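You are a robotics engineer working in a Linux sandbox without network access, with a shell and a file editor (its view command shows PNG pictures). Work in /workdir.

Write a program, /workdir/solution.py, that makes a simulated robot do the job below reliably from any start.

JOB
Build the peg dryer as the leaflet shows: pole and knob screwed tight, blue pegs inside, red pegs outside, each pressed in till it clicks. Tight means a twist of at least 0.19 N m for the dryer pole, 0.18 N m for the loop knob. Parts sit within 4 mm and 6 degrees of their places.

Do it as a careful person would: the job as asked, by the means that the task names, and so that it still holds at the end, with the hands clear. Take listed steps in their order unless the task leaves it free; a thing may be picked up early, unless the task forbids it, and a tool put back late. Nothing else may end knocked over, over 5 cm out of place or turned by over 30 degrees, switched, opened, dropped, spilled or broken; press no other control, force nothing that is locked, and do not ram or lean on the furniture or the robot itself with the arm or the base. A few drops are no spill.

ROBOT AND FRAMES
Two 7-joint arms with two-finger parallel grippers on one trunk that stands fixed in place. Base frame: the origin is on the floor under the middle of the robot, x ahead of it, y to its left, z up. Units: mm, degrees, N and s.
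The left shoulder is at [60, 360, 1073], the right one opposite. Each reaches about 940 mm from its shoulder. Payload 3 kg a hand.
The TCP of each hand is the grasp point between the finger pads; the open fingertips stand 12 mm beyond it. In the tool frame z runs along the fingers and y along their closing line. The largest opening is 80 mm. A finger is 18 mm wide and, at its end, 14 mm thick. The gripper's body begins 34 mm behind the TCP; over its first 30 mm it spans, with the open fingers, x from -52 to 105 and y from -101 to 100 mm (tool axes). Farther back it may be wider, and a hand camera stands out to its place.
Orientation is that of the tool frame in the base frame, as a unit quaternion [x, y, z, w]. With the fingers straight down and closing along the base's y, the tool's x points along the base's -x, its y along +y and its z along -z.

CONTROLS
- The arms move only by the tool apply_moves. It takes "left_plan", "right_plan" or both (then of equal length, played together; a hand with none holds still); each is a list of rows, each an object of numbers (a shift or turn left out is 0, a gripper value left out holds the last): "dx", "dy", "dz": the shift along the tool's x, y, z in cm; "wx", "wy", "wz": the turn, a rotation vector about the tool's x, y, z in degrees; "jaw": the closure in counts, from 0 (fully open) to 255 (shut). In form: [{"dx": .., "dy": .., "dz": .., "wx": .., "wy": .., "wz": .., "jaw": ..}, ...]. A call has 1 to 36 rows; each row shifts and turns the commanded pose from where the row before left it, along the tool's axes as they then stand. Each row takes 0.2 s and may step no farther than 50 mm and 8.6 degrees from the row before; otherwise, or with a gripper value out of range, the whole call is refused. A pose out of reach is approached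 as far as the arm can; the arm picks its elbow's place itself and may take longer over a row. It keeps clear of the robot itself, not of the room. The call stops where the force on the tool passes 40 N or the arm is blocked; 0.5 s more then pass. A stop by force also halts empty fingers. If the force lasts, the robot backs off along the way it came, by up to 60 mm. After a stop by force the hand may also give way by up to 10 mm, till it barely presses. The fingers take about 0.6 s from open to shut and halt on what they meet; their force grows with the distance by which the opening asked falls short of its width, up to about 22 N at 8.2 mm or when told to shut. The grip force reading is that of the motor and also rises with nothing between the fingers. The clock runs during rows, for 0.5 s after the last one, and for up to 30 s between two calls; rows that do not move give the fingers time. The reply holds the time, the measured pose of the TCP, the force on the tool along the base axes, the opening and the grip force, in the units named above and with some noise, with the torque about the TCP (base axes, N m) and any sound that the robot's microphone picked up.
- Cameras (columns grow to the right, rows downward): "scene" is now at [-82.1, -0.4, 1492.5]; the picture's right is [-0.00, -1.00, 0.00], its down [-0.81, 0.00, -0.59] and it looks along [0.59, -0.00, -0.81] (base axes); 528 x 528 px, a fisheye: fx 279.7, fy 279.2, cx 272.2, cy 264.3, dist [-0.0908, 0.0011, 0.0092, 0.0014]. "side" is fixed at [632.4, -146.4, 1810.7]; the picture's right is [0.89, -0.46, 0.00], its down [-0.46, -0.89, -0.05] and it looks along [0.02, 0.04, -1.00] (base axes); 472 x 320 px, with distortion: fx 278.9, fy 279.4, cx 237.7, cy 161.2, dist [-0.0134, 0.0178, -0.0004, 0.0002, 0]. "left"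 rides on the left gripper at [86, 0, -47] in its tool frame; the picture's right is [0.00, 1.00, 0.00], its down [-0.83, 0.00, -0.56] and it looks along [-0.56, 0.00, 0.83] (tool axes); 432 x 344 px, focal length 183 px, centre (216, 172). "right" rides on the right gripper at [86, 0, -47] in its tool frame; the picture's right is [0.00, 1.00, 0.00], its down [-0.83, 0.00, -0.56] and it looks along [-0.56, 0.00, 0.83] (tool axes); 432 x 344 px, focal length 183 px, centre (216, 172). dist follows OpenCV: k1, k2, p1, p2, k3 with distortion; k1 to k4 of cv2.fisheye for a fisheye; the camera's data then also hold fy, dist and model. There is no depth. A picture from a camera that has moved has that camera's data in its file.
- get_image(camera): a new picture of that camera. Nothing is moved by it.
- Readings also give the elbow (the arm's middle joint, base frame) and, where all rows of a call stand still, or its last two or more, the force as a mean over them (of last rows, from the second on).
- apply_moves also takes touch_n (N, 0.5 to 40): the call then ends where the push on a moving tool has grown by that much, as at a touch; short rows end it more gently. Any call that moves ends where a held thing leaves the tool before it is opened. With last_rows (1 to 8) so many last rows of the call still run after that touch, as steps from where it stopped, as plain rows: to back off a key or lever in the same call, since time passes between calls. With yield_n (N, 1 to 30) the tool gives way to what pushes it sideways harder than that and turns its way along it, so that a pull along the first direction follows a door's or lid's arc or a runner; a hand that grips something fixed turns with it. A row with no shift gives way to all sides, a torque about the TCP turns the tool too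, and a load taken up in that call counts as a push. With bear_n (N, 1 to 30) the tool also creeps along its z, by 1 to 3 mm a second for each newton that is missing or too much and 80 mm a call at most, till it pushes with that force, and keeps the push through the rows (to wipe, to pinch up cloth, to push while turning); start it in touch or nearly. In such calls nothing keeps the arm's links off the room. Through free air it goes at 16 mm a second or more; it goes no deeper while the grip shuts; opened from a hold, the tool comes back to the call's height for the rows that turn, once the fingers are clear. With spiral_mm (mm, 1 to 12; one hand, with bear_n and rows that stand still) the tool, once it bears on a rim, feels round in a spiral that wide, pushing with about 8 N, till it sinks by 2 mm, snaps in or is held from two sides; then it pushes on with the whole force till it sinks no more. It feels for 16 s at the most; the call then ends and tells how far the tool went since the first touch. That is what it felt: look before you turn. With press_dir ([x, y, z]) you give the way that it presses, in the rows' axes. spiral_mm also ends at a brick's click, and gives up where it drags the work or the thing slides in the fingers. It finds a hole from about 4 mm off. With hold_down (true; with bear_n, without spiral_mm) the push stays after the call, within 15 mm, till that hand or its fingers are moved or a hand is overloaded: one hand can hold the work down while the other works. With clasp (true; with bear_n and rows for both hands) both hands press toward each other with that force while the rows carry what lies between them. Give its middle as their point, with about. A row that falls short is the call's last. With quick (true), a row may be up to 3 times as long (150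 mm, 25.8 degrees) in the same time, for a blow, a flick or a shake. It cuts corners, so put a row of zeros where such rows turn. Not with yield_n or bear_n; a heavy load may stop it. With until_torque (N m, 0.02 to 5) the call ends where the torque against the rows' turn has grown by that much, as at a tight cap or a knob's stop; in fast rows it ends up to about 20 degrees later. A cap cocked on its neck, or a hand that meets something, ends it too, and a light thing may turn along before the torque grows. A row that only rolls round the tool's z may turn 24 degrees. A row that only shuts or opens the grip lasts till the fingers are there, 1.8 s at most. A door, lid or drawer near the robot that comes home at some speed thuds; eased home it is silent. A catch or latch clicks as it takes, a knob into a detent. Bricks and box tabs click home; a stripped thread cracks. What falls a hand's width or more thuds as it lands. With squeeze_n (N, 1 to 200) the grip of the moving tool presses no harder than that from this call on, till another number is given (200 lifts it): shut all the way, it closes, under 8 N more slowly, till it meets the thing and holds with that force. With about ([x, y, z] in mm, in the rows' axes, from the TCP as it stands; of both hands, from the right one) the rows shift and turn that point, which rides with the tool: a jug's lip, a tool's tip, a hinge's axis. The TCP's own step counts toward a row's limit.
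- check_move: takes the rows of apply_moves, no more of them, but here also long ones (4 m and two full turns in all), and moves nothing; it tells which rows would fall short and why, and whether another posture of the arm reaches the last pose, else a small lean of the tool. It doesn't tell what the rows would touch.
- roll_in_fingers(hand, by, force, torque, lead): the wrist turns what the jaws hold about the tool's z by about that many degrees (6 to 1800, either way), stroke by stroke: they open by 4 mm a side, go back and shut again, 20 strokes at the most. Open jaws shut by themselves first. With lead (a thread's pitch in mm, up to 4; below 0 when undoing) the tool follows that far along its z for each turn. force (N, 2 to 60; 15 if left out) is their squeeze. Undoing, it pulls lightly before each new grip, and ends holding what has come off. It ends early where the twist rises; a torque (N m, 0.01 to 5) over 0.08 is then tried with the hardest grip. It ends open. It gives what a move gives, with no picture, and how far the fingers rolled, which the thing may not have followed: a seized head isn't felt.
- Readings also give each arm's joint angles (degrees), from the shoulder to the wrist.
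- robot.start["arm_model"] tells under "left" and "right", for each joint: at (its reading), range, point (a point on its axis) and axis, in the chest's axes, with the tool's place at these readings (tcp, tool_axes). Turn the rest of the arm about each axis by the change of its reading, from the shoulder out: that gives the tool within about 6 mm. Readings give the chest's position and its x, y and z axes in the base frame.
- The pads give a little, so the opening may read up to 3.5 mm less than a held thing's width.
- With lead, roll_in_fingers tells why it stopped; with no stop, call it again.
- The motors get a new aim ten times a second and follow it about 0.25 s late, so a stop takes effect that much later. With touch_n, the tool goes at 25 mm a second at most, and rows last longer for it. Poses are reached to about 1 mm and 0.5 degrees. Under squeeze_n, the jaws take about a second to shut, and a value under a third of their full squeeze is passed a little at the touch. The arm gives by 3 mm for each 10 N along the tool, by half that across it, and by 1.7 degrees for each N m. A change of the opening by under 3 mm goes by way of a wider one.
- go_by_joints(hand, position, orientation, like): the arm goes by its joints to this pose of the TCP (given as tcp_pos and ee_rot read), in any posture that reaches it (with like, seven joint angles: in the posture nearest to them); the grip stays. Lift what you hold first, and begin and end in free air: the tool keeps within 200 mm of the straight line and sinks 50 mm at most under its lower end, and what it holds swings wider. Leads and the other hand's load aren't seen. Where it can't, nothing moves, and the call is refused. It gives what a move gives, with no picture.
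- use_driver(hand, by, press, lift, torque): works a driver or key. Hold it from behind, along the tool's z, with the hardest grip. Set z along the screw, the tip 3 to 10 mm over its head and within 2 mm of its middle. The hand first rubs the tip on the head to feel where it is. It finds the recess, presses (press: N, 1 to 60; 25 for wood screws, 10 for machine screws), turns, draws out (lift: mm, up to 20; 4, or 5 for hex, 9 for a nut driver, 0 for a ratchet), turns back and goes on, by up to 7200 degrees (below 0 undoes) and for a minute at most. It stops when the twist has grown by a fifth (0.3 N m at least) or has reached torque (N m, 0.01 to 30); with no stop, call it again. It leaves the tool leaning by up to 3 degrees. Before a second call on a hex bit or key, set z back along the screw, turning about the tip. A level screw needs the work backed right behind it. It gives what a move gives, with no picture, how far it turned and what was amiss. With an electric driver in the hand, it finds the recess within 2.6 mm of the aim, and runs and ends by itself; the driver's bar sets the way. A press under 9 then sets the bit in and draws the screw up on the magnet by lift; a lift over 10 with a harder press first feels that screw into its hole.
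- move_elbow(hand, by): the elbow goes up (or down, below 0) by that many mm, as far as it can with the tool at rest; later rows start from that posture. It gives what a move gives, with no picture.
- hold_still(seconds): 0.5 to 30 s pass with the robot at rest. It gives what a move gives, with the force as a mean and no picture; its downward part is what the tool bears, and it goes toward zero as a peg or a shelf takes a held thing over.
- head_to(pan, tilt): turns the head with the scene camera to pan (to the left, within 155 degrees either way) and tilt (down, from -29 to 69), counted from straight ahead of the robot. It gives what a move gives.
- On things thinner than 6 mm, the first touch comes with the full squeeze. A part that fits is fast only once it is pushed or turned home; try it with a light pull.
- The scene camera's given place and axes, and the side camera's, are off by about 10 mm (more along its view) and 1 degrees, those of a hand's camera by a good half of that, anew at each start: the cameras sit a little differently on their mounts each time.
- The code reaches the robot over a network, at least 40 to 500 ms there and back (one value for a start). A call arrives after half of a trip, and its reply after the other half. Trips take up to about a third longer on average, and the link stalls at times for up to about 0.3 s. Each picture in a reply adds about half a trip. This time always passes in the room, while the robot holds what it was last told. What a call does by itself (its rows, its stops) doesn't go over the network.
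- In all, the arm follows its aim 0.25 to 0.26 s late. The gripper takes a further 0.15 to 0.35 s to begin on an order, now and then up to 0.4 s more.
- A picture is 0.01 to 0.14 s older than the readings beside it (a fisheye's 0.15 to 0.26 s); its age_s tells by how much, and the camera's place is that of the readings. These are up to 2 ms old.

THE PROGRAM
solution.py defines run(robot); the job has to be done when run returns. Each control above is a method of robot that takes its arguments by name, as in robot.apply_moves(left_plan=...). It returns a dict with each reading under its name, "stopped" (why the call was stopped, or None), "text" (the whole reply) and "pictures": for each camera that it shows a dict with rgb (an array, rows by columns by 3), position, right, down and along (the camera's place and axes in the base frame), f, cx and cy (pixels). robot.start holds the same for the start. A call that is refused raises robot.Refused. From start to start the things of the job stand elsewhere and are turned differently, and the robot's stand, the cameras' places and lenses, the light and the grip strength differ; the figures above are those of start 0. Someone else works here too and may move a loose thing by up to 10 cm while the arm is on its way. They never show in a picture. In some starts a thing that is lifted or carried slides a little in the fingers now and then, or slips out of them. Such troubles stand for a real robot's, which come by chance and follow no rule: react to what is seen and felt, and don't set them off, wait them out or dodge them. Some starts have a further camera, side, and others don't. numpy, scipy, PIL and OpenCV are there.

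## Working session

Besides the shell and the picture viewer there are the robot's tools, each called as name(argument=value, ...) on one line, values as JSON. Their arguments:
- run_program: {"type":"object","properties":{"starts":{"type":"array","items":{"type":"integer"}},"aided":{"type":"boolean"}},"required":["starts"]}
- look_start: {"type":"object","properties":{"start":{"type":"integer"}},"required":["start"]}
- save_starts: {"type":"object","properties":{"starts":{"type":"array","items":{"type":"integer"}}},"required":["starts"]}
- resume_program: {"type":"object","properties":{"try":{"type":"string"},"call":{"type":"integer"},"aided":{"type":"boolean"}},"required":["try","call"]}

Start 0 reads:
time: 0.0
left_tcp_pos: [667.4, 183.2, 1081.5]
left_ee_rot: [0.0, 1.0, 0.0, 0.0]
left_ft_force: [-0.9, 1.0, -0.6]
left_torque: [0.02, -0.04, 0.0]
left_width: 80.0
left_grip_force: 0.1
left_joint angles: [12.6, 14.4, 4.1, 98.1, -1.1, 67.6, 16.9]
left_elbow: [213.8, 321.8, 1359.1]
right_tcp_pos: [436.5, -338.3, 1035.6]
right_ee_rot: [0.0, 1.0, 0.0, 0.0]
right_ft_force: [-0.7, -0.1, -0.1]
right_torque: [-0.01, -0.02, -0.03]
right_width: 79.9
right_grip_force: 0.1
right_joint angles: [1.6, -27.9, 1.6, 152.2, 0.9, 55.7, 2.5]
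right_elbow: [-16.2, -360.4, 1392.5]
chest position: [0.0, -0.0, 1073.0]
chest axes: [[1.0, 0.0, 0.0], [0.0, 1.0, 0.0], [0.0, 0.0, 1.0]]
head pan, tilt: [-0.3, 54.1]
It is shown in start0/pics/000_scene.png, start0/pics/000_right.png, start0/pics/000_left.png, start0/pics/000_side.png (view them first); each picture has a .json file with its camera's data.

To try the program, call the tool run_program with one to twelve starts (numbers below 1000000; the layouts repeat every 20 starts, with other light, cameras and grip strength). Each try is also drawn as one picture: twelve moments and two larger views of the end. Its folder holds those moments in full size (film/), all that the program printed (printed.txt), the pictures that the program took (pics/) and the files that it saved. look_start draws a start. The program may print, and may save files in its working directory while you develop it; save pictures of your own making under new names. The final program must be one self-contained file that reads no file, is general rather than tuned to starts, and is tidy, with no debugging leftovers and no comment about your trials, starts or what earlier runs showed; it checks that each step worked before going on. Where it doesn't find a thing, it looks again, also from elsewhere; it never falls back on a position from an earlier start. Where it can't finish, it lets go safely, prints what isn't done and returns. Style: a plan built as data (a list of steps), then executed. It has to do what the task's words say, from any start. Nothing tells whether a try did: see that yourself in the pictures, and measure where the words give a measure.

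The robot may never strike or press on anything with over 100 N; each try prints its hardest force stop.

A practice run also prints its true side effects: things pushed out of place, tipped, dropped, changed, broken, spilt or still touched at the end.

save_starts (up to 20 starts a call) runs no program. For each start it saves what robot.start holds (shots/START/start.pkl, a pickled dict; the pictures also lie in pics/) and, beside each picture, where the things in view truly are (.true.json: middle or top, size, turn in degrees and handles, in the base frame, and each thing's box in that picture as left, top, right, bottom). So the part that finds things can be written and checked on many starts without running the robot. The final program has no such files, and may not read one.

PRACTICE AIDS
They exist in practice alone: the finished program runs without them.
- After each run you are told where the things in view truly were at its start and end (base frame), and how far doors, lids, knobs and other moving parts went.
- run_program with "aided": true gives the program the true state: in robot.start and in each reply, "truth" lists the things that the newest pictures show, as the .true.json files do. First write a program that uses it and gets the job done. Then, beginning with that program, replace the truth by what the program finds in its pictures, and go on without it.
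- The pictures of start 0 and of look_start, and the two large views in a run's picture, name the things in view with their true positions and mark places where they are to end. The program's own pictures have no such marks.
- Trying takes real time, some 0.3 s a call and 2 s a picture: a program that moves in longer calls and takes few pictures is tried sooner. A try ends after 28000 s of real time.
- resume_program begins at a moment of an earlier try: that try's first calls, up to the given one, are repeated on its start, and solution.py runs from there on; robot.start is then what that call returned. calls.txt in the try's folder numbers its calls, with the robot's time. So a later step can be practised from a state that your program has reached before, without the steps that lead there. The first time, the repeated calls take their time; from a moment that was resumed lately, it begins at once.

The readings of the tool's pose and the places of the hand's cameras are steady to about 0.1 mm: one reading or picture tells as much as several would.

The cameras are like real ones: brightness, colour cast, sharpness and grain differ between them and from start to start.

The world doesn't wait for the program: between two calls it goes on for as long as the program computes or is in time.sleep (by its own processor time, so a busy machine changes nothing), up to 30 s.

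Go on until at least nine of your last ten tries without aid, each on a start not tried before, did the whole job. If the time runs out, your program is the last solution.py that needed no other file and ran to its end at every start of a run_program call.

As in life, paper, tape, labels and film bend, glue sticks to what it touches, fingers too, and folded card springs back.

```bash
cd /workdir; ls -laR . | head -60; cat start0/pics/*.json | head -200; nproc; free -g; python3 -c "import cv2,scipy,numpy,sys; print(cv2.__version__, scipy.__version__, numpy.__version__, sys.version)"
```

```text
.:
total 16
drwxr-xr-x  4 agent agent 4096 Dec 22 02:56 .
drwxr-xr-x 22 root  root  4096 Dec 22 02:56 ..
drwxr-xr-x  2 agent agent 4096 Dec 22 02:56 pics
drwxr-xr-x  3 agent agent 4096 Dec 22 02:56 start0

./pics:
total 8
drwxr-xr-x 2 agent agent 4096 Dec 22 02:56 .
drwxr-xr-x 4 agent agent 4096 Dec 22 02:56 ..

./start0:
total 12
drwxr-xr-x 3 agent agent 4096 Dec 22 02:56 .
drwxr-xr-x 4 agent agent 4096 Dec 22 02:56 ..
drwxr-xr-x 2 agent agent 4096 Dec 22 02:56 pics

./start0/pics:
total 996
drwxr-xr-x 2 agent agent   4096 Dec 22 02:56 .
drwxr-xr-x 3 agent agent   4096 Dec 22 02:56 ..
-rw-r--r-- 1 agent agent    194 Jan  1  1970 000_left.json
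-rw-r--r-- 1 agent agent 200843 Jan  1  1970 000_left.png
-rw-r--r-- 1 agent agent    191 Jan  1  1970 000_right.json
-rw-r--r-- 1 agent agent 191013 Jan  1  1970 000_right.png
-rw-r--r-- 1 agent agent    269 Jan  1  1970 000_scene.json
-rw-r--r-- 1 agent agent 354757 Jan  1  1970 000_scene.png
-rw-r--r-- 1 agent agent    275 Jan  1  1970 000_side.json
-rw-r--r-- 1 agent agent 238493 Jan  1  1970 000_side.png
{"position": [581.9, 184.0, 1128.8], "right": [0.0004, 1.0, 0.0002], "down": [0.8271, -0.0004, 0.5622], "along": [0.5622, -0.0001, -0.8271], "f": 182.9, "cx": 216.0, "cy": 172.0, "age_s": 0.042}{"position": [350.5, -339.4, 1083.3], "right": [0.0005, 1.0, 0.0004], "down": [0.8271, -0.0006, 0.5621], "along": [0.5621, 0.0, -0.8271], "f": 182.9, "cx": 216.0, "cy": 172.0, "age_s": 0.037}{"position": [-82.1, -0.4, 1492.5], "right": [-0.0047, -1.0, 0.0], "down": [-0.8102, 0.0038, -0.5861], "along": [0.5861, -0.0027, -0.8102], "f": 279.7, "cx": 272.2, "cy": 264.3, "fy": 279.2, "dist": [-0.0908, 0.0011, 0.0092, 0.0014], "model": "fisheye", "age_s": 0.184}{"position": [632.4, -146.4, 1810.7], "right": [0.8897, -0.4566, 0.0], "down": [-0.4561, -0.8886, -0.0481], "along": [0.022, 0.0428, -0.9988], "f": 278.9, "cx": 237.7, "cy": 161.2, "fy": 279.4, "dist": [-0.0134, 0.0178, -0.0004, 0.0002, 0], "model": "radial", "age_s": 0.067}2
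               total        used        free      shared  buff/cache   available
Mem:               3           0           3           0           0           3
Swap:              0           0           0
4.12.0 1.16.1 2.3.5 3.13.15 (main, Aug  5 2026, 12:25:43) [GCC 15.3.0]
```

View /workdir/start0/pics/000_scene.png

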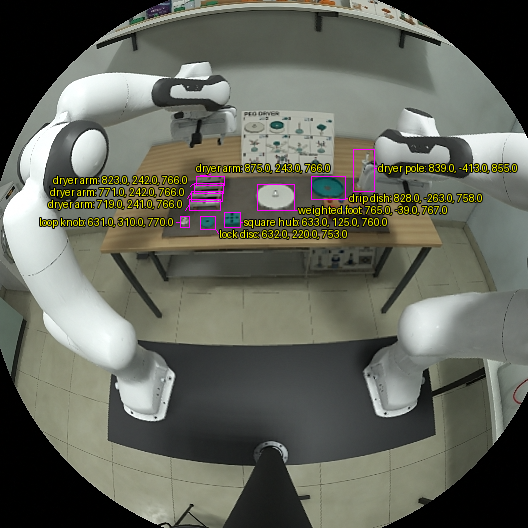

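View /workdir/start0/pics/000_right.png

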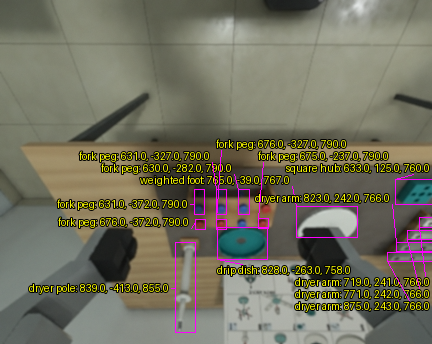

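View /workdir/start0/pics/000_left.png

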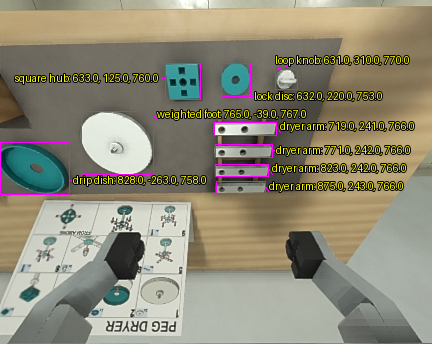

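View /workdir/start0/pics/000_side.png

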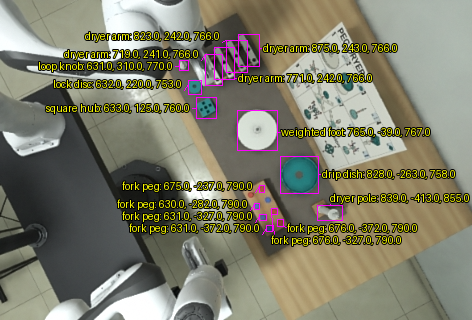

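save_starts(starts=[0,1,2,3,4,5,6,7,8,9,10,11,12,13,14,15,16,17,18,19])

```text
shots/0: start.pkl, pics/000_scene.true.json, pics/000_right.true.json, pics/000_left.true.json, pics/000_side.true.json
shots/1: start.pkl, pics/000_scene.true.json, pics/000_right.true.json, pics/000_left.true.json, pics/000_side.true.json
shots/2: start.pkl, pics/000_scene.true.json, pics/000_right.true.json, pics/000_left.true.json, pics/000_side.true.json
shots/3: start.pkl, pics/000_scene.true.json, pics/000_right.true.json, pics/000_left.true.json, pics/000_side.true.json
shots/4: start.pkl, pics/000_scene.true.json, pics/000_right.true.json, pics/000_left.true.json, pics/000_side.true.json
shots/5: start.pkl, pics/000_scene.true.json, pics/000_right.true.json, pics/000_left.true.json, pics/000_side.true.json
shots/6: start.pkl, pics/000_scene.true.json, pics/000_right.true.json, pics/000_left.true.json, pics/000_side.true.json
shots/7: start.pkl, pics/000_scene.true.json, pics/000_right.true.json, pics/000_left.true.json, pics/000_side.true.json
shots/8: start.pkl, pics/000_scene.true.json, pics/000_right.true.json, pics/000_left.true.json, pics/000_side.true.json
shots/9: start.pkl, pics/000_scene.true.json, pics/000_right.true.json, pics/000_left.true.json, pics/000_side.true.json
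shots/10: start.pkl, pics/000_scene.true.json, pics/000_right.true.json, pics/000_left.true.json, pics/000_side.true.json
shots/11: start.pkl, pics/000_scene.true.json, pics/000_right.true.json, pics/000_left.true.json, pics/000_side.true.json
shots/12: start.pkl, pics/000_scene.true.json, pics/000_right.true.json, pics/000_left.true.json, pics/000_side.true.json
shots/13: start.pkl, pics/000_scene.true.json, pics/000_right.true.json, pics/000_left.true.json, pics/000_side.true.json
shots/14: start.pkl, pics/000_scene.true.json, pics/000_right.true.json, pics/000_left.true.json, pics/000_side.true.json
shots/15: start.pkl, pics/000_scene.true.json, pics/000_right.true.json, pics/000_left.true.json, pics/000_side.true.json
shots/16: start.pkl, pics/000_scene.true.json, pics/000_right.true.json, pics/000_left.true.json, pics/000_side.true.json
shots/17: start.pkl, pics/000_scene.true.json, pics/000_right.true.json, pics/000_left.true.json, pics/000_side.true.json
shots/18: start.pkl, pics/000_scene.true.json, pics/000_right.true.json, pics/000_left.true.json, pics/000_side.true.json
shots/19: start.pkl, pics/000_scene.true.json, pics/000_right.true.json, pics/000_left.true.json, pics/000_side.true.json
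```

look_start(start=1)

```text
time: 0.0
left_tcp_pos: [616.7, 174.1, 1024.4]
left_ee_rot: [0.0, 1.0, 0.0, 0.0]
left_ft_force: [-0.3, -0.3, 0.1]
left_torque: [-0.01, -0.02, 0.02]
left_width: 80.1
left_grip_force: 0.0
left_joint angles: [11.9, 9.3, 6.9, 113.8, -1.3, 57.0, 19.4]
left_elbow: [185.6, 322.0, 1371.5]
right_tcp_pos: [594.4, -298.8, 1011.1]
right_ee_rot: [0.0, 1.0, 0.0, 0.0]
right_ft_force: [0.0, -0.1, -0.3]
right_torque: [0.02, -0.03, 0.01]
right_width: 80.0
right_grip_force: 0.1
right_joint angles: [4.9, 2.2, 1.7, 125.2, -0.1, 52.6, 6.6]
right_elbow: [153.6, -347.2, 1387.8]
chest position: [0.1, -0.1, 1072.9]
chest axes: [[1.0, 0.0, 0.0], [0.0, 1.0, 0.0], [0.0, 0.0, 1.0]]
head pan, tilt: [10.9, 20.8]
pictures: runs/002_start1/pics/000_scene.png, runs/002_start1/pics/000_right.png, runs/002_start1/pics/000_left.png, runs/002_start1/pics/000_side.png
```

```bash
cd /workdir; python3 - <<'E'
import json,pickle
for c in ['scene','side','left','right']:
    print(c); t=json.load(open(f'shots/0/pics/000_{c}.true.json'))
    if c=='side':
        print(type(t))
        for x in (t if isinstance(t,list) else t.items()): print(x)
s=pickle.load(open('shots/0/start.pkl','rb'))
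for k,v in s.items():
    if k!='pictures': print(k,v)
    else: print({c:{a:(b if a!='rgb' else b.shape) for a,b in p.items()} for c,p in v.items()})
E
```

```text
scene
side
<class 'dict'>
('time_s', 0.0)
('things', [{'name': 'weighted foot', 'centre': [765.0, -39.0, 767.0], 'size': [152.0, 152.0, 36.0], 'yaw': -89.0, 'tilt': 0, 'foot_top_z': [749.0, 785.0], 'box': [237, 110, 277, 150]}, {'name': 'drip dish', 'centre': [828.0, -263.0, 758.0], 'size': [140.0, 140.0, 18.0], 'yaw': -89.0, 'tilt': 0, 'foot_top_z': [749.0, 767.0], 'box': [280, 156, 318, 193]}, {'name': 'square hub', 'centre': [633.0, 125.0, 760.0], 'size': [56.0, 56.0, 22.0], 'yaw': -89.0, 'tilt': 0, 'foot_top_z': [749.0, 771.0], 'box': [196, 97, 216, 118]}, {'name': 'lock disc', 'centre': [632.0, 220.0, 753.0], 'size': [54.0, 54.0, 9.0], 'yaw': -89.0, 'tilt': 0, 'foot_top_z': [749.0, 758.0], 'box': [188, 80, 201, 94]}, {'name': 'dryer arm', 'centre': [719.0, 241.0, 766.0], 'size': [122.0, 22.0, 29.0], 'yaw': -89.0, 'tilt': 0, 'foot_top_z': [752.0, 781.0], 'box': [205, 54, 222, 85]}, {'name': 'dryer arm', 'centre': [771.0, 242.0, 766.0], 'size': [122.0, 22.0, 29.0], 'yaw': -89.0, 'tilt': 0, 'foot_top_z': [752.0, 781.0], 'box': [214, 47, 234, 79]}, {'name': 'dryer arm', 'centre': [823.0, 242.0, 766.0], 'size': [122.0, 22.0, 29.0], 'yaw': -89.0, 'tilt': 0, 'foot_top_z': [752.0, 781.0], 'box': [226, 40, 247, 72]}, {'name': 'dryer arm', 'centre': [875.0, 243.0, 766.0], 'size': [122.0, 22.0, 29.0], 'yaw': -89.0, 'tilt': 0, 'foot_top_z': [752.0, 781.0], 'box': [238, 34, 259, 66]}, {'name': 'dryer pole', 'centre': [839.0, -413.0, 855.0], 'size': [36.0, 36.0, 197.0], 'yaw': -89.0, 'tilt': 0, 'foot_top_z': [757.0, 954.0], 'box': [317, 205, 342, 220]}, {'name': 'loop knob', 'centre': [631.0, 310.0, 770.0], 'size': [32.0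, 30.0, 43.0], 'yaw': -89.0, 'tilt': 0, 'foot_top_z': [749.0, 791.0], 'box': [179, 60, 188, 70]}, {'name': 'fork peg', 'centre': [631.0, -372.0, 790.0], 'size': [20.0, 20.0, 66.0], 'yaw': -89.0, 'tilt': 0, 'foot_top_z': [757.0, 823.0], 'box': [266, 225, 272, 231]}, {'name': 'fork peg', 'centre': [676.0, -372.0, 790.0], 'size': [20.0, 20.0, 66.0], 'yaw': -89.0, 'tilt': 0, 'foot_top_z': [757.0, 823.0], 'box': [277, 219, 283, 226]}, {'name': 'fork peg', 'centre': [630.0, -282.0, 790.0], 'size': [20.0, 20.0, 66.0], 'yaw': -89.0, 'tilt': 0, 'foot_top_z': [757.0, 823.0], 'box': [254, 203, 259, 209]}, {'name': 'fork peg', 'centre': [675.0, -237.0, 790.0], 'size': [20.0, 20.0, 66.0], 'yaw': -89.0, 'tilt': 0, 'foot_top_z': [757.0, 823.0], 'box': [259, 185, 264, 192]}, {'name': 'fork peg', 'centre': [631.0, -327.0, 790.0], 'size': [20.0, 20.0, 66.0], 'yaw': -89.0, 'tilt': 0, 'foot_top_z': [757.0, 823.0], 'box': [259, 214, 266, 220]}, {'name': 'fork peg', 'centre': [676.0, -327.0, 790.0], 'size': [20.0, 20.0, 66.0], 'yaw': -89.0, 'tilt': 0, 'foot_top_z': [757.0, 823.0], 'box': [271, 208, 277, 214]}])
left
right
stopped None
text time: 0.0
left_tcp_pos: [667.4, 183.2, 1081.5]
left_ee_rot: [0.0, 1.0, 0.0, 0.0]
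left_ft_force: [-0.9, 1.0, -0.6]
left_torque: [0.02, -0.04, 0.0]
left_width: 80.0
left_grip_force: 0.1
left_joint angles: [12.6, 14.4, 4.1, 98.1, -1.1, 67.6, 16.9]
left_elbow: [213.8, 321.8, 1359.1]
right_tcp_pos: [436.5, -338.3, 1035.6]
right_ee_rot: [0.0, 1.0, 0.0, 0.0]
right_ft_force: [-0.7, -0.1, -0.1]
right_torque: [-0.01, -0.02, -0.03]
right_width: 79.9
right_grip_force: 0.1
right_joint angles: [1.6, -27.9, 1.6, 152.2, 0.9, 55.7, 2.5]
right_elbow: [-16.2, -360.4, 1392.5]
chest position: [0.0, -0.0, 1073.0]
chest axes: [[1.0, 0.0, 0.0], [0.0, 1.0, 0.0], [0.0, 0.0, 1.0]]
head pan, tilt: [-0.3, 54.1]
time 0.0
left_tcp_pos [667.4, 183.2, 1081.5]
left_ee_rot [0.0, 1.0, 0.0, 0.0]
left_ft_force [-0.9, 1.0, -0.6]
left_torque [0.02, -0.04, 0.0]
left_width 80.0
left_grip_force 0.1
left_joint angles [12.6, 14.4, 4.1, 98.1, -1.1, 67.6, 16.9]
left_elbow [213.8, 321.8, 1359.1]
right_tcp_pos [436.5, -338.3, 1035.6]
right_ee_rot [0.0, 1.0, 0.0, 0.0]
right_ft_force [-0.7, -0.1, -0.1]
right_torque [-0.01, -0.02, -0.03]
right_width 79.9
right_grip_force 0.1
right_joint angles [1.6, -27.9, 1.6, 152.2, 0.9, 55.7, 2.5]
right_elbow [-16.2, -360.4, 1392.5]
chest position [0.0, -0.0, 1073.0]
chest axes [[1.0, 0.0, 0.0], [0.0, 1.0, 0.0], [0.0, 0.0, 1.0]]
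head pan, tilt [-0.3, 54.1]
{'scene': {'position': array([-8.2100e+01, -4.0000e-01,  1.4925e+03]), 'right': array([-0.0047, -1.    ,  0.    ]), 'down': array([-0.8102,  0.0038, -0.5861]), 'along': array([ 0.5861, -0.0027, -0.8102]), 'f': 279.7, 'cx': 272.2, 'cy': 264.3, 'fy': 279.2, 'dist': array([-0.0908,  0.0011,  0.0092,  0.0014]), 'model': 'fisheye', 'age_s': 0.184, 'rgb': (528, 528, 3)}, 'right': {'position': array([ 350.5, -339.4, 1083.3]), 'right': array([5.e-04, 1.e+00, 4.e-04]), 'down': array([ 8.271e-01, -6.000e-04,  5.621e-01]), 'along': array([ 0.5621,  0.    , -0.8271]), 'f': 182.9, 'cx': 216.0, 'cy': 172.0, 'age_s': 0.037, 'rgb': (344, 432, 3)}, 'left': {'position': array([ 581.9,  184. , 1128.8]), 'right': array([4.e-04, 1.e+00, 2.e-04]), 'down': array([ 8.271e-01, -4.000e-04,  5.622e-01]), 'along': array([ 5.622e-01, -1.000e-04, -8.271e-01]), 'f': 182.9, 'cx': 216.0, 'cy': 172.0, 'age_s': 0.042, 'rgb': (344, 432, 3)}, 'side': {'position': array([ 632.4, -146.4, 1810.7]), 'right': array([ 0.8897, -0.4566,  0.    ]), 'down': array([-0.4561, -0.8886, -0.0481]), 'along': array([ 0.022 ,  0.0428, -0.9988]), 'f': 278.9, 'cx': 237.7, 'cy': 161.2, 'fy': 279.4, 'dist': array([-0.0134,  0.0178, -0.0004,  0.0002,  0.    ]), 'model': 'radial', 'age_s': 0.067, 'rgb': (320, 472, 3)}}
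arm_model {'left': {'at': [12.56, 14.38, 4.08, 98.07, -1.1, 67.6, 16.94], 'range': [[-164.0, 164.0], [-99.0, 99.0], [-164.0, 164.0], [6.0, 174.0], [-164.0, 164.0], [-33.0, 179.0], [-209.0, 119.0]], 'point': [[60.0, 360.0, 0.0], [60.0, 360.0, 0.0], [136.6, 342.9, 306.1], [213.1, 319.9, 285.7], [583.3, 208.8, 215.6], [583.3, 208.8, 215.6], [667.4, 183.2, 108.6]], 'axis': [[0.0, 0.0, -1.0], [0.2175, 0.9761, 0.0], [-0.2424, 0.054, -0.9687], [0.2843, 0.9586, -0.0177], [-0.8844, 0.2693, 0.3812], [0.2913, 0.9566, 0.0], [0.0001, 0.0, 1.0]], 'slides': [False, False, False, False, False, False, False], 'tcp': [667.4, 183.2, 8.6], 'tool_axes': [[-1.0, -0.0001, 0.0001], [-0.0001, 1.0, 0.0], [-0.0001, 0.0, -1.0]]}, 'right': {'at': [1.62, -27.86, 1.62, 152.16, 0.92, 55.69, 2.53], 'range': [[-164.0, 164.0], [-99.0, 99.0], [-164.0, 164.0], [6.0, 174.0], [-164.0, 164.0], [-33.0, 179.0], [-209.0, 119.0]], 'point': [[60.0, -360.0, 0.0], [60.0, -360.0, 0.0], [-87.6, -364.2, 279.4], [-14.8, -359.8, 317.9], [348.5, -342.4, 169.6], [348.5, -342.4, 169.6], [436.4, -338.5, 62.6]], 'axis': [[0.0, 0.0, 1.0], [-0.0282, 0.9996, 0.0], [-0.4671, -0.0132, 0.8841], [-0.0532, 0.9985, -0.0132], [0.8253, 0.0365, -0.5636], [-0.0442, 0.999, 0.0], [0.0001, 0.0, -1.0]], 'slides': [False, False, False, False, False, False, False], 'tcp': [436.4, -338.5, -37.4], 'tool_axes': [[-1.0, 0.0, 0.0], [0.0, 1.0, 0.0], [0.0001, 0.0, -1.0]]}}
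```

View /workdir/runs/002_start1/pics/000_scene.png

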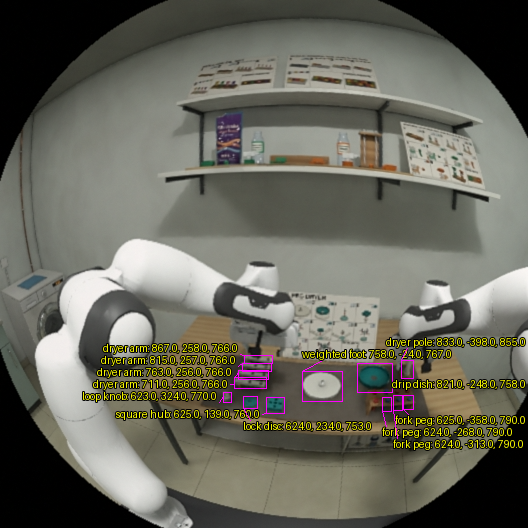

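```bash
cd /workdir; python3 - <<'E'
import json,pickle
for s in range(20):
    seen={}
    for c in ['scene','side','left','right']:
        try: t=json.load(open(f'shots/{s}/pics/000_{c}.true.json'))
        except: continue
        for x in t['things']: seen[(x['name'],tuple(x['centre']))]=x
    st=pickle.load(open(f'shots/{s}/start.pkl','rb'))
    print('== start',s, st['left_tcp_pos'],st['right_tcp_pos'],st['head pan, tilt'], st['pictures']['left']['f'], st['pictures']['right']['f'], st['chest position'])
    names={}
    for (n,c),x in sorted(seen.items()): names.setdefault(n,[]).append((tuple(int(v) for v in c),int(x['yaw'])))
    for n,v in names.items(): print('   ',n,v)
E
```

```text
== start 0 [667.4, 183.2, 1081.5] [436.5, -338.3, 1035.6] [-0.3, 54.1] 182.9 182.9 [0.0, -0.0, 1073.0]
    drip dish [((828, -263, 758), -89)]
    dryer arm [((719, 241, 766), -89), ((771, 242, 766), -89), ((823, 242, 766), -89), ((875, 243, 766), -89)]
    dryer pole [((839, -413, 855), -89)]
    fork peg [((630, -282, 790), -89), ((631, -372, 790), -89), ((631, -327, 790), -89), ((675, -237, 790), -89), ((676, -372, 790), -89), ((676, -327, 790), -89)]
    lock disc [((632, 220, 753), -89)]
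    loop knob [((631, 310, 770), -89)]
    square hub [((633, 125, 760), -89)]
    weighted foot [((765, -39, 767), -89)]
== start 1 [616.7, 174.1, 1024.4] [594.4, -298.8, 1011.1] [10.9, 20.8] 182.9 182.9 [0.1, -0.1, 1072.9]
    drip dish [((821, -248, 758), -89)]
    dryer arm [((711, 256, 766), -89), ((763, 256, 766), -89), ((815, 257, 766), -89), ((867, 258, 766), -89)]
    dryer pole [((833, -398, 855), -89)]
    fork peg [((624, -313, 790), -89), ((624, -268, 790), -89), ((625, -358, 790), -89), ((668, -223, 790), -89), ((669, -313, 790), -89), ((670, -358, 790), -89)]
    lock disc [((624, 234, 753), -89)]
    loop knob [((623, 324, 770), -89)]
    square hub [((625, 139, 760), -89)]
    weighted foot [((758, -24, 767), -89)]
== start 2 [620.5, 179.2, 1022.7] [478.9, -373.6, 1038.1] [-25.4, 64.3] 182.9 182.9 [0.2, 0.1, 1072.8]
    drip dish [((802, -250, 758), -90)]
    dryer arm [((700, 255, 766), -90), ((752, 255, 766), -90), ((804, 255, 766), -90), ((856, 255, 766), -90)]
    dryer pole [((811, -400, 855), -90)]
    fork peg [((604, -357, 790), -90), ((604, -312, 790), -90), ((604, -267, 790), -90), ((649, -357, 790), -90), ((649, -312, 790), -90), ((649, -222, 790), -90)]
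    lock disc [((613, 235, 753), -90)]
    loop knob [((613, 325, 770), -90)]
    square hub [((613, 140, 760), -90)]
    weighted foot [((742, -25, 767), -90)]
== start 3 [613.0, 138.6, 1068.3] [463.0, -372.6, 1030.7] [-6.4, 38.5] 182.9 182.9 [0.0, 0.0, 1073.1]
    drip dish [((804, -266, 758), -92)]
    dryer arm [((715, 241, 766), -92), ((767, 240, 766), -92), ((819, 238, 766), -92), ((871, 237, 766), -92)]
    dryer pole [((810, -417, 855), -92)]
    fork peg [((604, -368, 790), -92), ((605, -323, 790), -92), ((606, -278, 790), -92), ((649, -370, 790), -92), ((650, -325, 790), -92), ((652, -235, 790), -92)]
    lock disc [((627, 224, 753), -92)]
    loop knob [((630, 314, 770), -92)]
    square hub [((625, 129, 760), -92)]
    weighted foot [((750, -40, 767), -92)]
== start 4 [580.5, 122.0, 1057.9] [552.9, -275.5, 1036.7] [-5.9, 35.8] 182.9 182.9 [0.1, 0.1, 1073.0]
    drip dish [((820, -245, 758), -90)]
    dryer arm [((717, 260, 766), -90), ((769, 260, 766), -90), ((821, 260, 766), -90), ((873, 260, 766), -90)]
    dryer pole [((830, -395, 855), -90)]
    fork peg [((622, -352, 790), -90), ((622, -307, 790), -90), ((622, -262, 790), -90), ((667, -352, 790), -90), ((667, -307, 790), -90), ((667, -217, 790), -90)]
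    lock disc [((630, 240, 753), -90)]
    loop knob [((630, 330, 770), -90)]
    square hub [((630, 145, 760), -90)]
    weighted foot [((760, -20, 767), -90)]
== start 5 [625.1, 152.0, 1050.7] [585.8, -370.1, 1001.6] [20.7, 54.1] 182.9 182.9 [-0.1, -0.1, 1073.0]
    drip dish [((827, -256, 758), -89)]
    dryer arm [((714, 247, 766), -89), ((766, 248, 766), -89), ((818, 249, 766), -89), ((870, 250, 766), -89)]
    dryer pole [((841, -406, 855), -89)]
    fork peg [((630, -277, 790), -89), ((631, -322, 790), -89), ((632, -367, 790), -89), ((674, -232, 790), -89), ((676, -322, 790), -89), ((677, -367, 790), -89)]
    lock disc [((628, 225, 753), -89)]
    loop knob [((626, 315, 770), -89)]
    square hub [((629, 130, 760), -89)]
    weighted foot [((763, -32, 767), -89)]
== start 6 [557.5, 148.8, 1101.9] [520.6, -292.8, 1081.2] [-3.3, 48.9] 182.9 182.9 [0.1, 0.1, 1073.1]
    drip dish [((820, -245, 758), -90)]
    dryer arm [((717, 260, 766), -90), ((769, 260, 766), -90), ((821, 260, 766), -90), ((873, 260, 766), -90)]
    dryer pole [((830, -395, 855), -90)]
    fork peg [((622, -352, 790), -90), ((622, -307, 790), -90), ((622, -262, 790), -90), ((667, -352, 790), -90), ((667, -307, 790), -90), ((667, -217, 790), -90)]
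    lock disc [((630, 240, 753), -90)]
    loop knob [((630, 330, 770), -90)]
    square hub [((630, 145, 760), -90)]
    weighted foot [((760, -20, 767), -90)]
== start 7 [619.4, 141.7, 1008.8] [495.8, -259.4, 996.0] [3.8, 52.2] 182.9 182.9 [-0.1, 0.1, 1073.0]
    drip dish [((818, -253, 758), -90)]
    dryer arm [((712, 252, 766), -90), ((764, 252, 766), -90), ((816, 252, 766), -90), ((868, 253, 766), -90)]
    dryer pole [((829, -403, 855), -90)]
    fork peg [((621, -316, 790), -90), ((621, -271, 790), -90), ((622, -361, 790), -90), ((666, -316, 790), -90), ((666, -226, 790), -90), ((667, -361, 790), -90)]
    lock disc [((626, 231, 753), -90)]
    loop knob [((625, 321, 770), -90)]
    square hub [((626, 136, 760), -90)]
    weighted foot [((757, -28, 767), -90)]
== start 8 [549.7, 99.7, 1031.9] [543.0, -277.0, 1092.9] [5.0, 51.2] 182.9 182.9 [0.1, -0.0, 1073.0]
    drip dish [((815, -240, 758), -89)]
    dryer arm [((700, 263, 766), -89), ((752, 264, 766), -89), ((804, 265, 766), -89), ((856, 266, 766), -89)]
    dryer pole [((829, -390, 855), -89)]
    fork peg [((618, -262, 790), -89), ((619, -307, 790), -89), ((620, -352, 790), -89), ((662, -216, 790), -89), ((664, -306, 790), -89), ((665, -351, 790), -89)]
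    lock disc [((614, 240, 753), -89)]
    loop knob [((612, 330, 770), -89)]
    square hub [((616, 145, 760), -89)]
    weighted foot [((750, -16, 767), -89)]
== start 9 [569.6, 155.2, 1003.8] [476.0, -267.4, 1052.9] [-5.8, 34.3] 182.9 182.9 [0.1, 0.1, 1073.0]
    drip dish [((825, -241, 758), -89)]
    dryer arm [((709, 262, 766), -89), ((761, 263, 766), -89), ((813, 264, 766), -89), ((865, 266, 766), -89)]
    dryer pole [((839, -390, 855), -89)]
    fork peg [((628, -263, 790), -89), ((629, -308, 790), -89), ((631, -353, 790), -89), ((672, -217, 790), -89), ((674, -307, 790), -89), ((676, -352, 790), -89)]
    lock disc [((623, 239, 753), -89)]
    loop knob [((620, 329, 770), -89)]
    square hub [((625, 144, 760), -89)]
    weighted foot [((759, -17, 767), -89)]
== start 10 [579.3, 118.3, 1060.7] [506.1, -388.5, 1032.0] [-1.3, 46.3] 182.9 182.9 [-0.2, -0.0, 1072.9]
    drip dish [((817, -249, 758), -89)]
    dryer arm [((709, 255, 766), -89), ((761, 255, 766), -89), ((813, 256, 766), -89), ((865, 256, 766), -89)]
    dryer pole [((828, -399, 855), -89)]
    fork peg [((619, -269, 790), -89), ((620, -359, 790), -89), ((620, -314, 790), -89), ((664, -223, 790), -89), ((665, -358, 790), -89), ((665, -313, 790), -89)]
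    lock disc [((622, 234, 753), -89)]
    loop knob [((622, 324, 770), -89)]
    square hub [((623, 139, 760), -89)]
    weighted foot [((755, -25, 767), -89)]
== start 11 [620.6, 202.5, 1026.3] [471.4, -274.4, 1087.4] [1.0, 39.3] 182.9 182.9 [0.1, -0.1, 1073.0]
    drip dish [((824, -247, 758), -90)]
    dryer arm [((722, 258, 766), -90), ((774, 258, 766), -90), ((826, 258, 766), -90), ((878, 258, 766), -90)]
    dryer pole [((834, -397, 855), -90)]
    fork peg [((626, -355, 790), -90), ((626, -310, 790), -90), ((627, -265, 790), -90), ((671, -355, 790), -90), ((671, -310, 790), -90), ((672, -220, 790), -90)]
    lock disc [((635, 238, 753), -90)]
    loop knob [((635, 328, 770), -90)]
    square hub [((634, 143, 760), -90)]
    weighted foot [((764, -22, 767), -90)]
== start 12 [406.4, 58.8, 1089.1] [452.8, -257.5, 1023.7] [-13.7, 19.8] 182.9 182.9 [0.0, -0.1, 1073.1]
    drip dish [((817, -258, 758), -90)]
    dryer arm [((712, 246, 766), -90), ((764, 246, 766), -90), ((816, 247, 766), -90), ((868, 247, 766), -90)]
    dryer pole [((828, -408, 855), -90)]
    fork peg [((619, -277, 790), -90), ((620, -367, 790), -90), ((620, -322, 790), -90), ((664, -231, 790), -90), ((665, -366, 790), -90), ((665, -321, 790), -90)]
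    lock disc [((625, 226, 753), -90)]
    loop knob [((625, 316, 770), -90)]
    square hub [((625, 131, 760), -90)]
    weighted foot [((756, -34, 767), -90)]
== start 13 [602.6, 163.8, 1079.5] [504.9, -274.2, 1087.3] [-5.1, 51.6] 182.9 182.9 [0.0, -0.0, 1073.0]
    drip dish [((813, -249, 758), -91)]
    dryer arm [((716, 257, 766), -91), ((768, 256, 766), -91), ((820, 256, 766), -91), ((872, 255, 766), -91)]
    dryer pole [((821, -399, 855), -91)]
    fork peg [((614, -354, 790), -91), ((614, -309, 790), -91), ((615, -264, 790), -91), ((659, -355, 790), -91), ((659, -310, 790), -91), ((660, -220, 790), -91)]
    lock disc [((628, 238, 753), -91)]
    loop knob [((629, 328, 770), -91)]
    square hub [((627, 143, 760), -91)]
    weighted foot [((755, -24, 767), -91)]
== start 14 [579.4, 179.8, 1063.0] [574.1, -341.3, 1016.5] [10.6, 21.4] 182.9 182.9 [0.0, -0.1, 1073.2]
    drip dish [((830, -258, 758), -89)]
    dryer arm [((719, 245, 766), -89), ((771, 246, 766), -89), ((823, 247, 766), -89), ((875, 248, 766), -89)]
    dryer pole [((843, -408, 855), -89)]
    fork peg [((633, -279, 790), -89), ((634, -369, 790), -89), ((634, -324, 790), -89), ((677, -233, 790), -89), ((679, -368, 790), -89), ((679, -323, 790), -89)]
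    lock disc [((632, 224, 753), -89)]
    loop knob [((631, 314, 770), -89)]
    square hub [((634, 129, 760), -89)]
    weighted foot [((766, -34, 767), -89)]
== start 15 [480.1, 70.2, 1014.2] [500.2, -322.6, 1086.3] [9.5, 18.8] 182.9 182.9 [0.2, -0.1, 1073.0]
    drip dish [((817, -254, 758), -89)]
    dryer arm [((705, 249, 766), -89), ((757, 250, 766), -89), ((809, 251, 766), -89), ((860, 252, 766), -89)]
    dryer pole [((830, -404, 855), -89)]
    fork peg [((620, -276, 790), -89), ((621, -321, 790), -89), ((622, -366, 790), -89), ((664, -230, 790), -89), ((666, -320, 790), -89), ((667, -365, 790), -89)]
    lock disc [((618, 227, 753), -89)]
    loop knob [((616, 317, 770), -89)]
    square hub [((620, 132, 760), -89)]
    weighted foot [((753, -31, 767), -89)]
== start 16 [589.5, 186.8, 1079.5] [438.4, -294.3, 1103.9] [20.9, 47.4] 182.9 182.9 [-0.1, 0.0, 1073.1]
    drip dish [((823, -262, 758), -90)]
    dryer arm [((716, 242, 766), -90), ((768, 243, 766), -90), ((820, 243, 766), -90), ((872, 243, 766), -90)]
    dryer pole [((834, -412, 855), -90)]
    fork peg [((625, -281, 790), -90), ((626, -371, 790), -90), ((626, -326, 790), -90), ((670, -236, 790), -90), ((671, -371, 790), -90), ((671, -326, 790), -90)]
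    lock disc [((629, 222, 753), -90)]
    loop knob [((628, 311, 770), -90)]
    square hub [((630, 127, 760), -90)]
    weighted foot [((761, -37, 767), -90)]
== start 17 [601.4, 158.5, 1036.3] [524.5, -309.6, 1016.7] [-8.8, 40.7] 182.9 182.9 [-0.2, 0.0, 1073.1]
    drip dish [((812, -255, 758), -91)]
    dryer arm [((719, 252, 766), -91), ((771, 251, 766), -91), ((823, 250, 766), -91), ((875, 249, 766), -91)]
    dryer pole [((819, -405, 855), -91)]
    fork peg [((612, -358, 790), -91), ((613, -313, 790), -91), ((614, -268, 790), -91), ((657, -359, 790), -91), ((658, -314, 790), -91), ((660, -224, 790), -91)]
    lock disc [((632, 234, 753), -91)]
    loop knob [((634, 324, 770), -91)]
    square hub [((630, 139, 760), -91)]
    weighted foot [((756, -28, 767), -91)]
== start 18 [601.0, 162.6, 1099.9] [472.0, -294.7, 1014.0] [13.0, 47.1] 182.9 182.9 [0.1, -0.0, 1072.8]
    drip dish [((821, -244, 758), -89)]
    dryer arm [((711, 259, 766), -89), ((763, 260, 766), -89), ((815, 261, 766), -89), ((867, 262, 766), -89)]
    dryer pole [((834, -394, 855), -89)]
    fork peg [((624, -265, 790), -89), ((625, -355, 790), -89), ((625, -310, 790), -89), ((668, -219, 790), -89), ((670, -354, 790), -89), ((670, -309, 790), -89)]
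    lock disc [((624, 238, 753), -89)]
    loop knob [((622, 328, 770), -89)]
    square hub [((625, 143, 760), -89)]
    weighted foot [((758, -20, 767), -89)]
== start 19 [413.6, 586.8, 1066.3] [531.6, -331.7, 1021.5] [14.6, 20.8] 182.9 182.9 [0.0, 0.1, 1072.9]
    drip dish [((823, -260, 758), -89)]
    dryer arm [((710, 243, 766), -89), ((762, 244, 766), -89), ((814, 245, 766), -89), ((866, 246, 766), -89)]
    dryer pole [((836, -409, 855), -89)]
    fork peg [((626, -281, 790), -89), ((627, -326, 790), -89), ((628, -371, 790), -89), ((670, -235, 790), -89), ((672, -325, 790), -89), ((673, -370, 790), -89)]
    lock disc [((624, 221, 753), -89)]
    loop knob [((622, 311, 770), -89)]
    square hub [((626, 127, 760), -89)]
    weighted foot [((759, -36, 767), -89)]
```

```bash
cd /workdir; python3 - <<'E'
import pickle,numpy as np,cv2
ims=[]
for s in range(20):
    st=pickle.load(open(f'shots/{s}/start.pkl','rb'))
    ims.append(cv2.resize(st['pictures']['side']['rgb'],(472,320)))
g=np.vstack([np.hstack(ims[i*4:i*4+4]) for i in range(5)])
cv2.imwrite('pics/sides.png',g[...,::-1])
E
```

```text
(no output)
```

View /workdir/pics/sides.png

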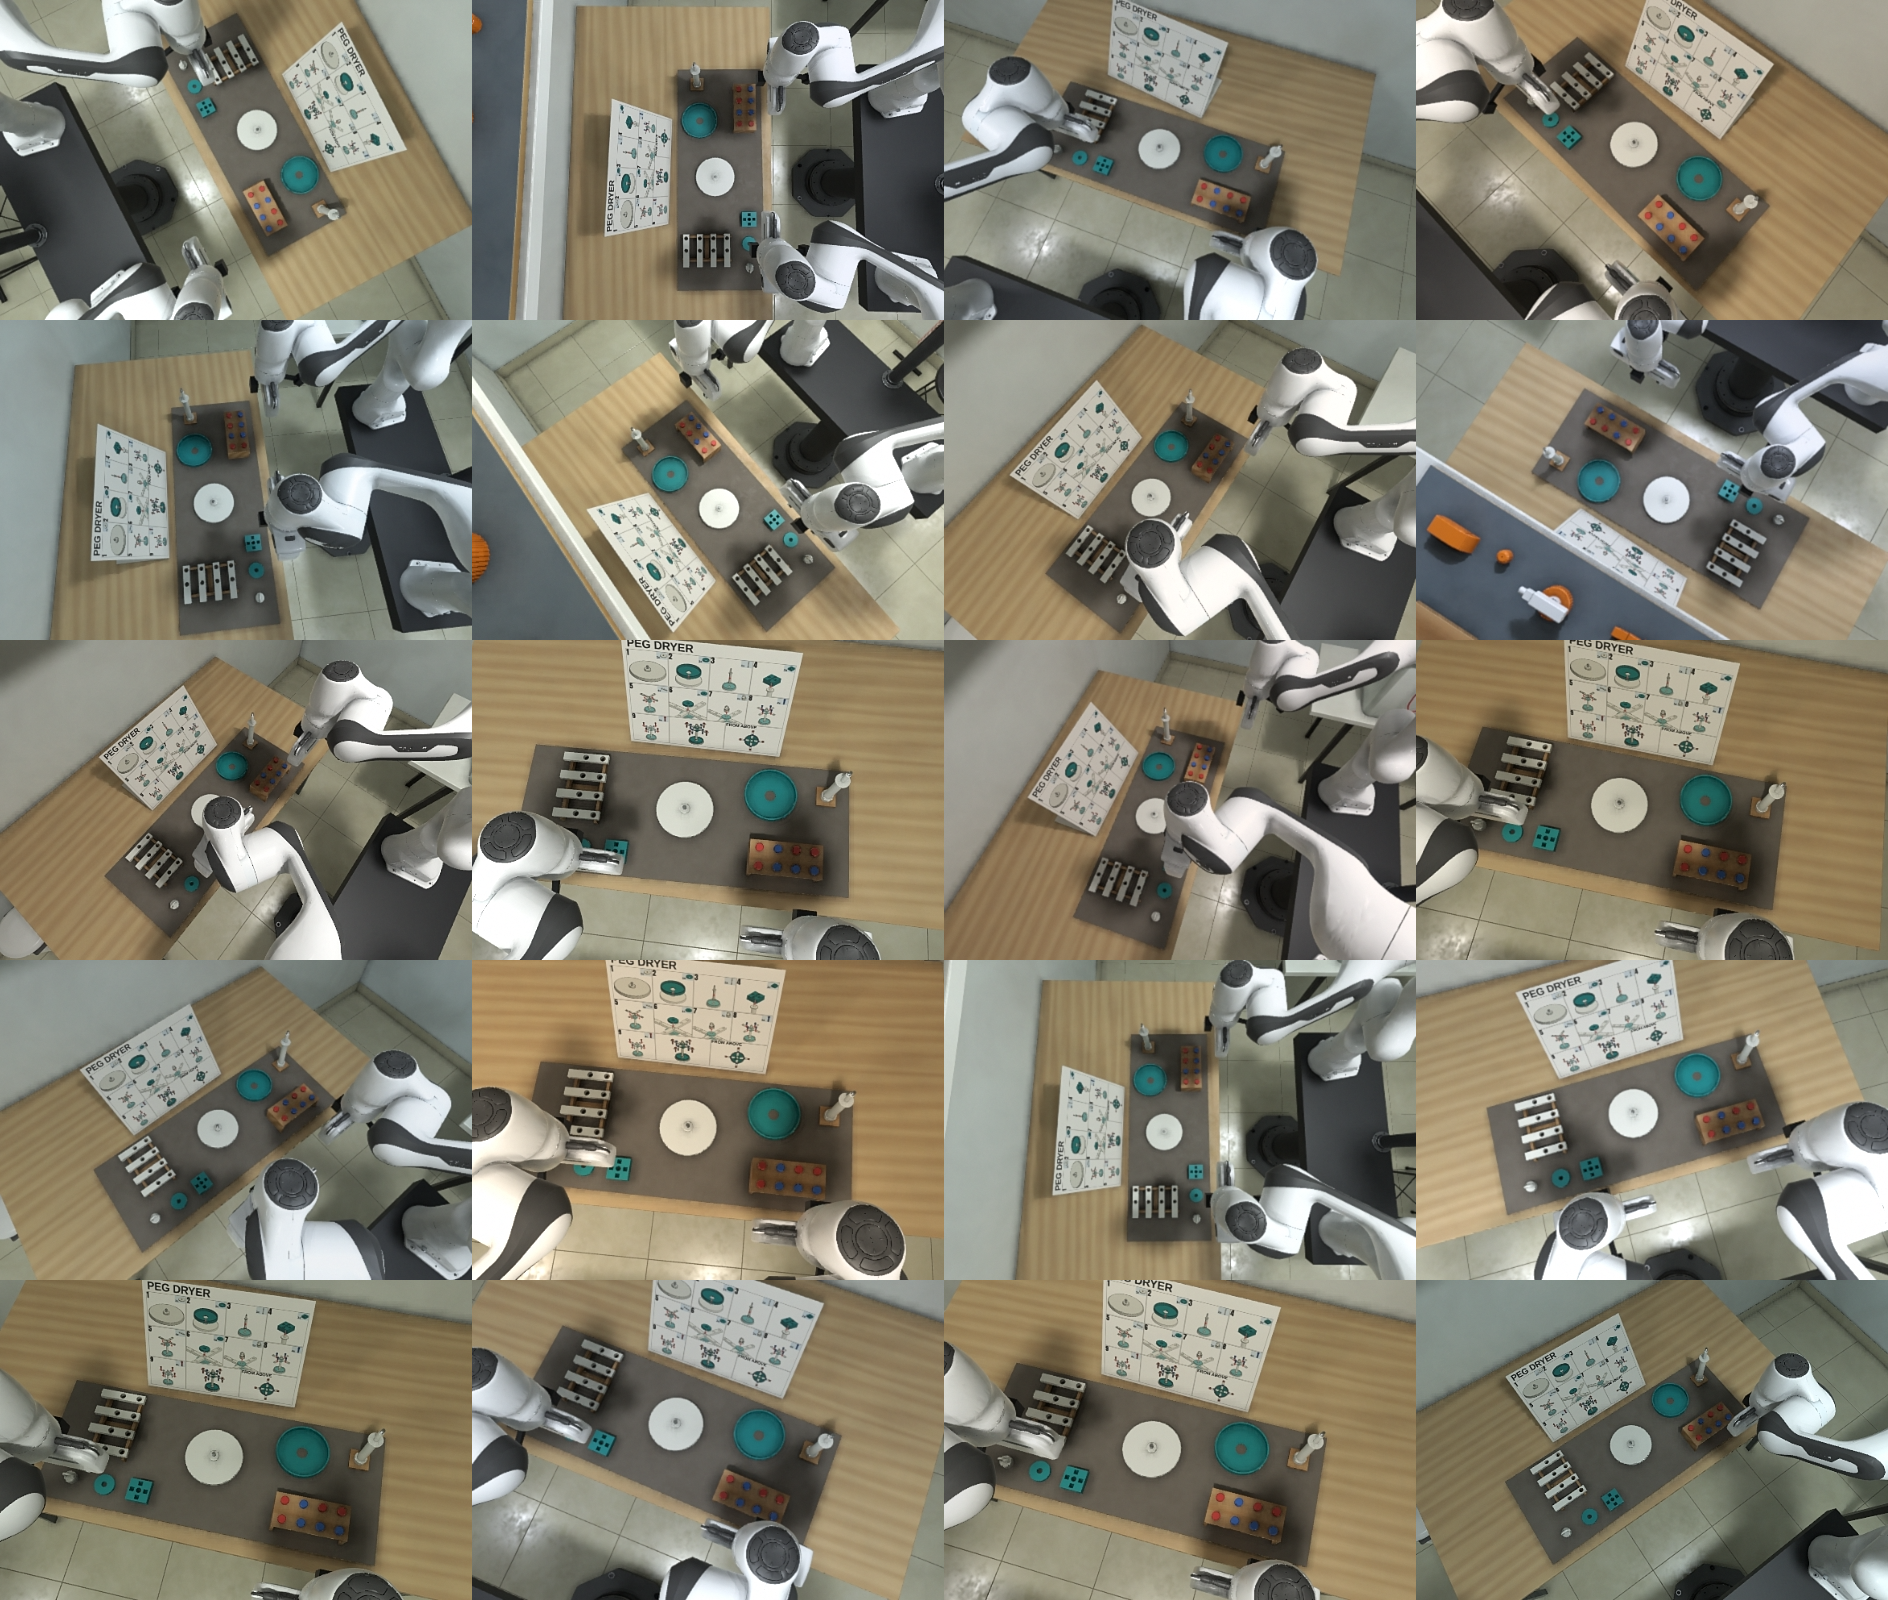

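```bash
mkdir -p /workdir/dev; cd /workdir; cat > dev/lib0.py <<'E'
import numpy as np, cv2, pickle, json
from scipy.spatial.transform import Rotation as Rot
DOWN = np.diag([-1.0, 1.0, -1.0])
def Rz(a): return Rot.from_euler('z', a, degrees=True).as_matrix()
def Ry(a): return Rot.from_euler('y', a, degrees=True).as_matrix()
def Rx(a): return Rot.from_euler('x', a, degrees=True).as_matrix()
def down(yaw=0, pitch=0): return Rz(yaw) @ Ry(-pitch) @ DOWN
CAM = np.array([86., 0, -47])
ALONG = np.array([-0.5621, 0, 0.8271])
class Bot:
    def __init__(s, robot):
        s.r = robot; s.last = robot.start; s.n = 0
    def pose(s, h):
        return np.array(s.last[h+'_tcp_pos'], float), Rot.from_quat(s.last[h+'_ee_rot']).as_matrix()
    def call(s, name, **k):
        r = getattr(s.r, name)(**k)
        if 'left_tcp_pos' in r or 'right_tcp_pos' in r: s.last = {**s.last, **r}
        s.reply = r
        return r
    def rows(s, p0, R0, p1, R1, step=45., turn=8., nmin=1):
        rv = Rot.from_matrix(R0.T @ R1).as_rotvec(degrees=True)
        n = int(max(nmin, np.ceil(np.linalg.norm(p1-p0)/step), np.ceil(np.linalg.norm(rv)/turn)))
        out = []; R = R0
        for i in range(n):
            d = R.T @ (p1-p0)/n/10; w = rv/n
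            out.append(dict(dx=d[0], dy=d[1], dz=d[2], wx=w[0], wy=w[1], wz=w[2]))
            R = R @ Rot.from_rotvec(w, degrees=True).as_matrix()
        return [{k: float(v) for k, v in r.items()} for r in out]
    def go(s, h, p, R=None, step=45., jaw=None, still=0, quiet=False, **k):
        p0, R0 = s.pose(h)
        if R is None: R = R0
        rows = s.rows(p0, R0, np.array(p, float), R, step) + [dict(dx=0.) for _ in range(still)]
        if jaw is not None: rows[0]['jaw'] = jaw
        for i in range(0, len(rows), 36):
            r = s.call('apply_moves', **{h+'_plan': rows[i:i+36]}, **k)
            if r['stopped']: break
        if not quiet: s.say(h, 'go %s' % np.round(p, 1))
        return r
    def say(s, h, tag=''):
        l = s.last; p, R = s.pose(h)
        print(tag, '| t', l['time'], h, l[h+'_tcp_pos'], 'rv', np.round(Rot.from_matrix(R@DOWN.T).as_rotvec(degrees=True), 1), 'F', l[h+'_ft_force'], 'T', l[h+'_torque'], 'w', l[h+'_width'], 'g', l[h+'_grip_force'], 'stop', s.reply.get('stopped'))
    def jaw(s, h, v, **k):
        r = s.call('apply_moves', **{h+'_plan': [dict(jaw=v)]}, **k); s.say(h, 'jaw %d' % v); return r
    def snap(s, cam, name):
        r = s.call('get_image', camera=cam)
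        pic = dict(r['pictures'][cam]); pic['truth'] = r.get('truth'); pic['state'] = {k: v for k, v in s.last.items() if k not in ('pictures', 'text', 'arm_model','truth')}
        pickle.dump(pic, open(name+'.pkl', 'wb'))
        return pic
    def look(s, h, target, dist, yaw, pitch, name):
        R = down(yaw, pitch)
        p = np.array(target, float) - R @ (CAM + dist*ALONG)
        s.go(h, p, R)
        return s.snap(h, name)
E
cat > dev/e1.py <<'E'
def run(robot):
    b = Bot(robot)
    print(robot.start.keys())
    for t in robot.start.get('truth', []): print(t)
    r = b.go('left', [600, 183, 1081], down())
    print(r['text']); print(r.keys(), r['pictures'].keys())
    r = b.call('get_image', camera='left'); print(r['text']); print(r.keys())
    b.look('left', [1020, -40, 900], 330, 0, 20, 'leaf0')
    b.look('left', [1020, 40, 940], 200, 0, 20, 'leaf1')
    b.look('left', [1020, -120, 940], 200, 0, 20, 'leaf2')
    b.look('left', [990, -120, 850], 200, 0, 15, 'leaf3')
    b.look('left', [990, 40, 850], 200, 0, 15, 'leaf4')
    b.go('left', [750, 0, 1000], down())
    b.look('left', [765, -39, 785], 160, 0, 0, 'foot')
    b.look('left', [633, 125, 771], 140, 0, 0, 'hub')
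    b.look('left', [632, 220, 758], 140, 0, 0, 'disc')
    b.look('left', [631, 310, 770], 150, 0, 0, 'knob')
    b.look('left', [745, 241, 781], 150, 0, 0, 'arms')
    b.go('left', [650, 250, 1000], down())
    b.go('right', [600, -300, 1050], down())
    b.look('right', [655, -305, 810], 170, 0, 0, 'pegs')
    b.go('right', [650, -250, 1050], down())
    b.look('right', [828, -243, 760], 220, 0, 0, 'dish')
    b.go('right', [700, -300, 1080], down())
    b.look('right', [839, -413, 900], 220, 0, 20, 'pole')
E
cat dev/lib0.py dev/e1.py > solution.py
```

```text
(no output)
```

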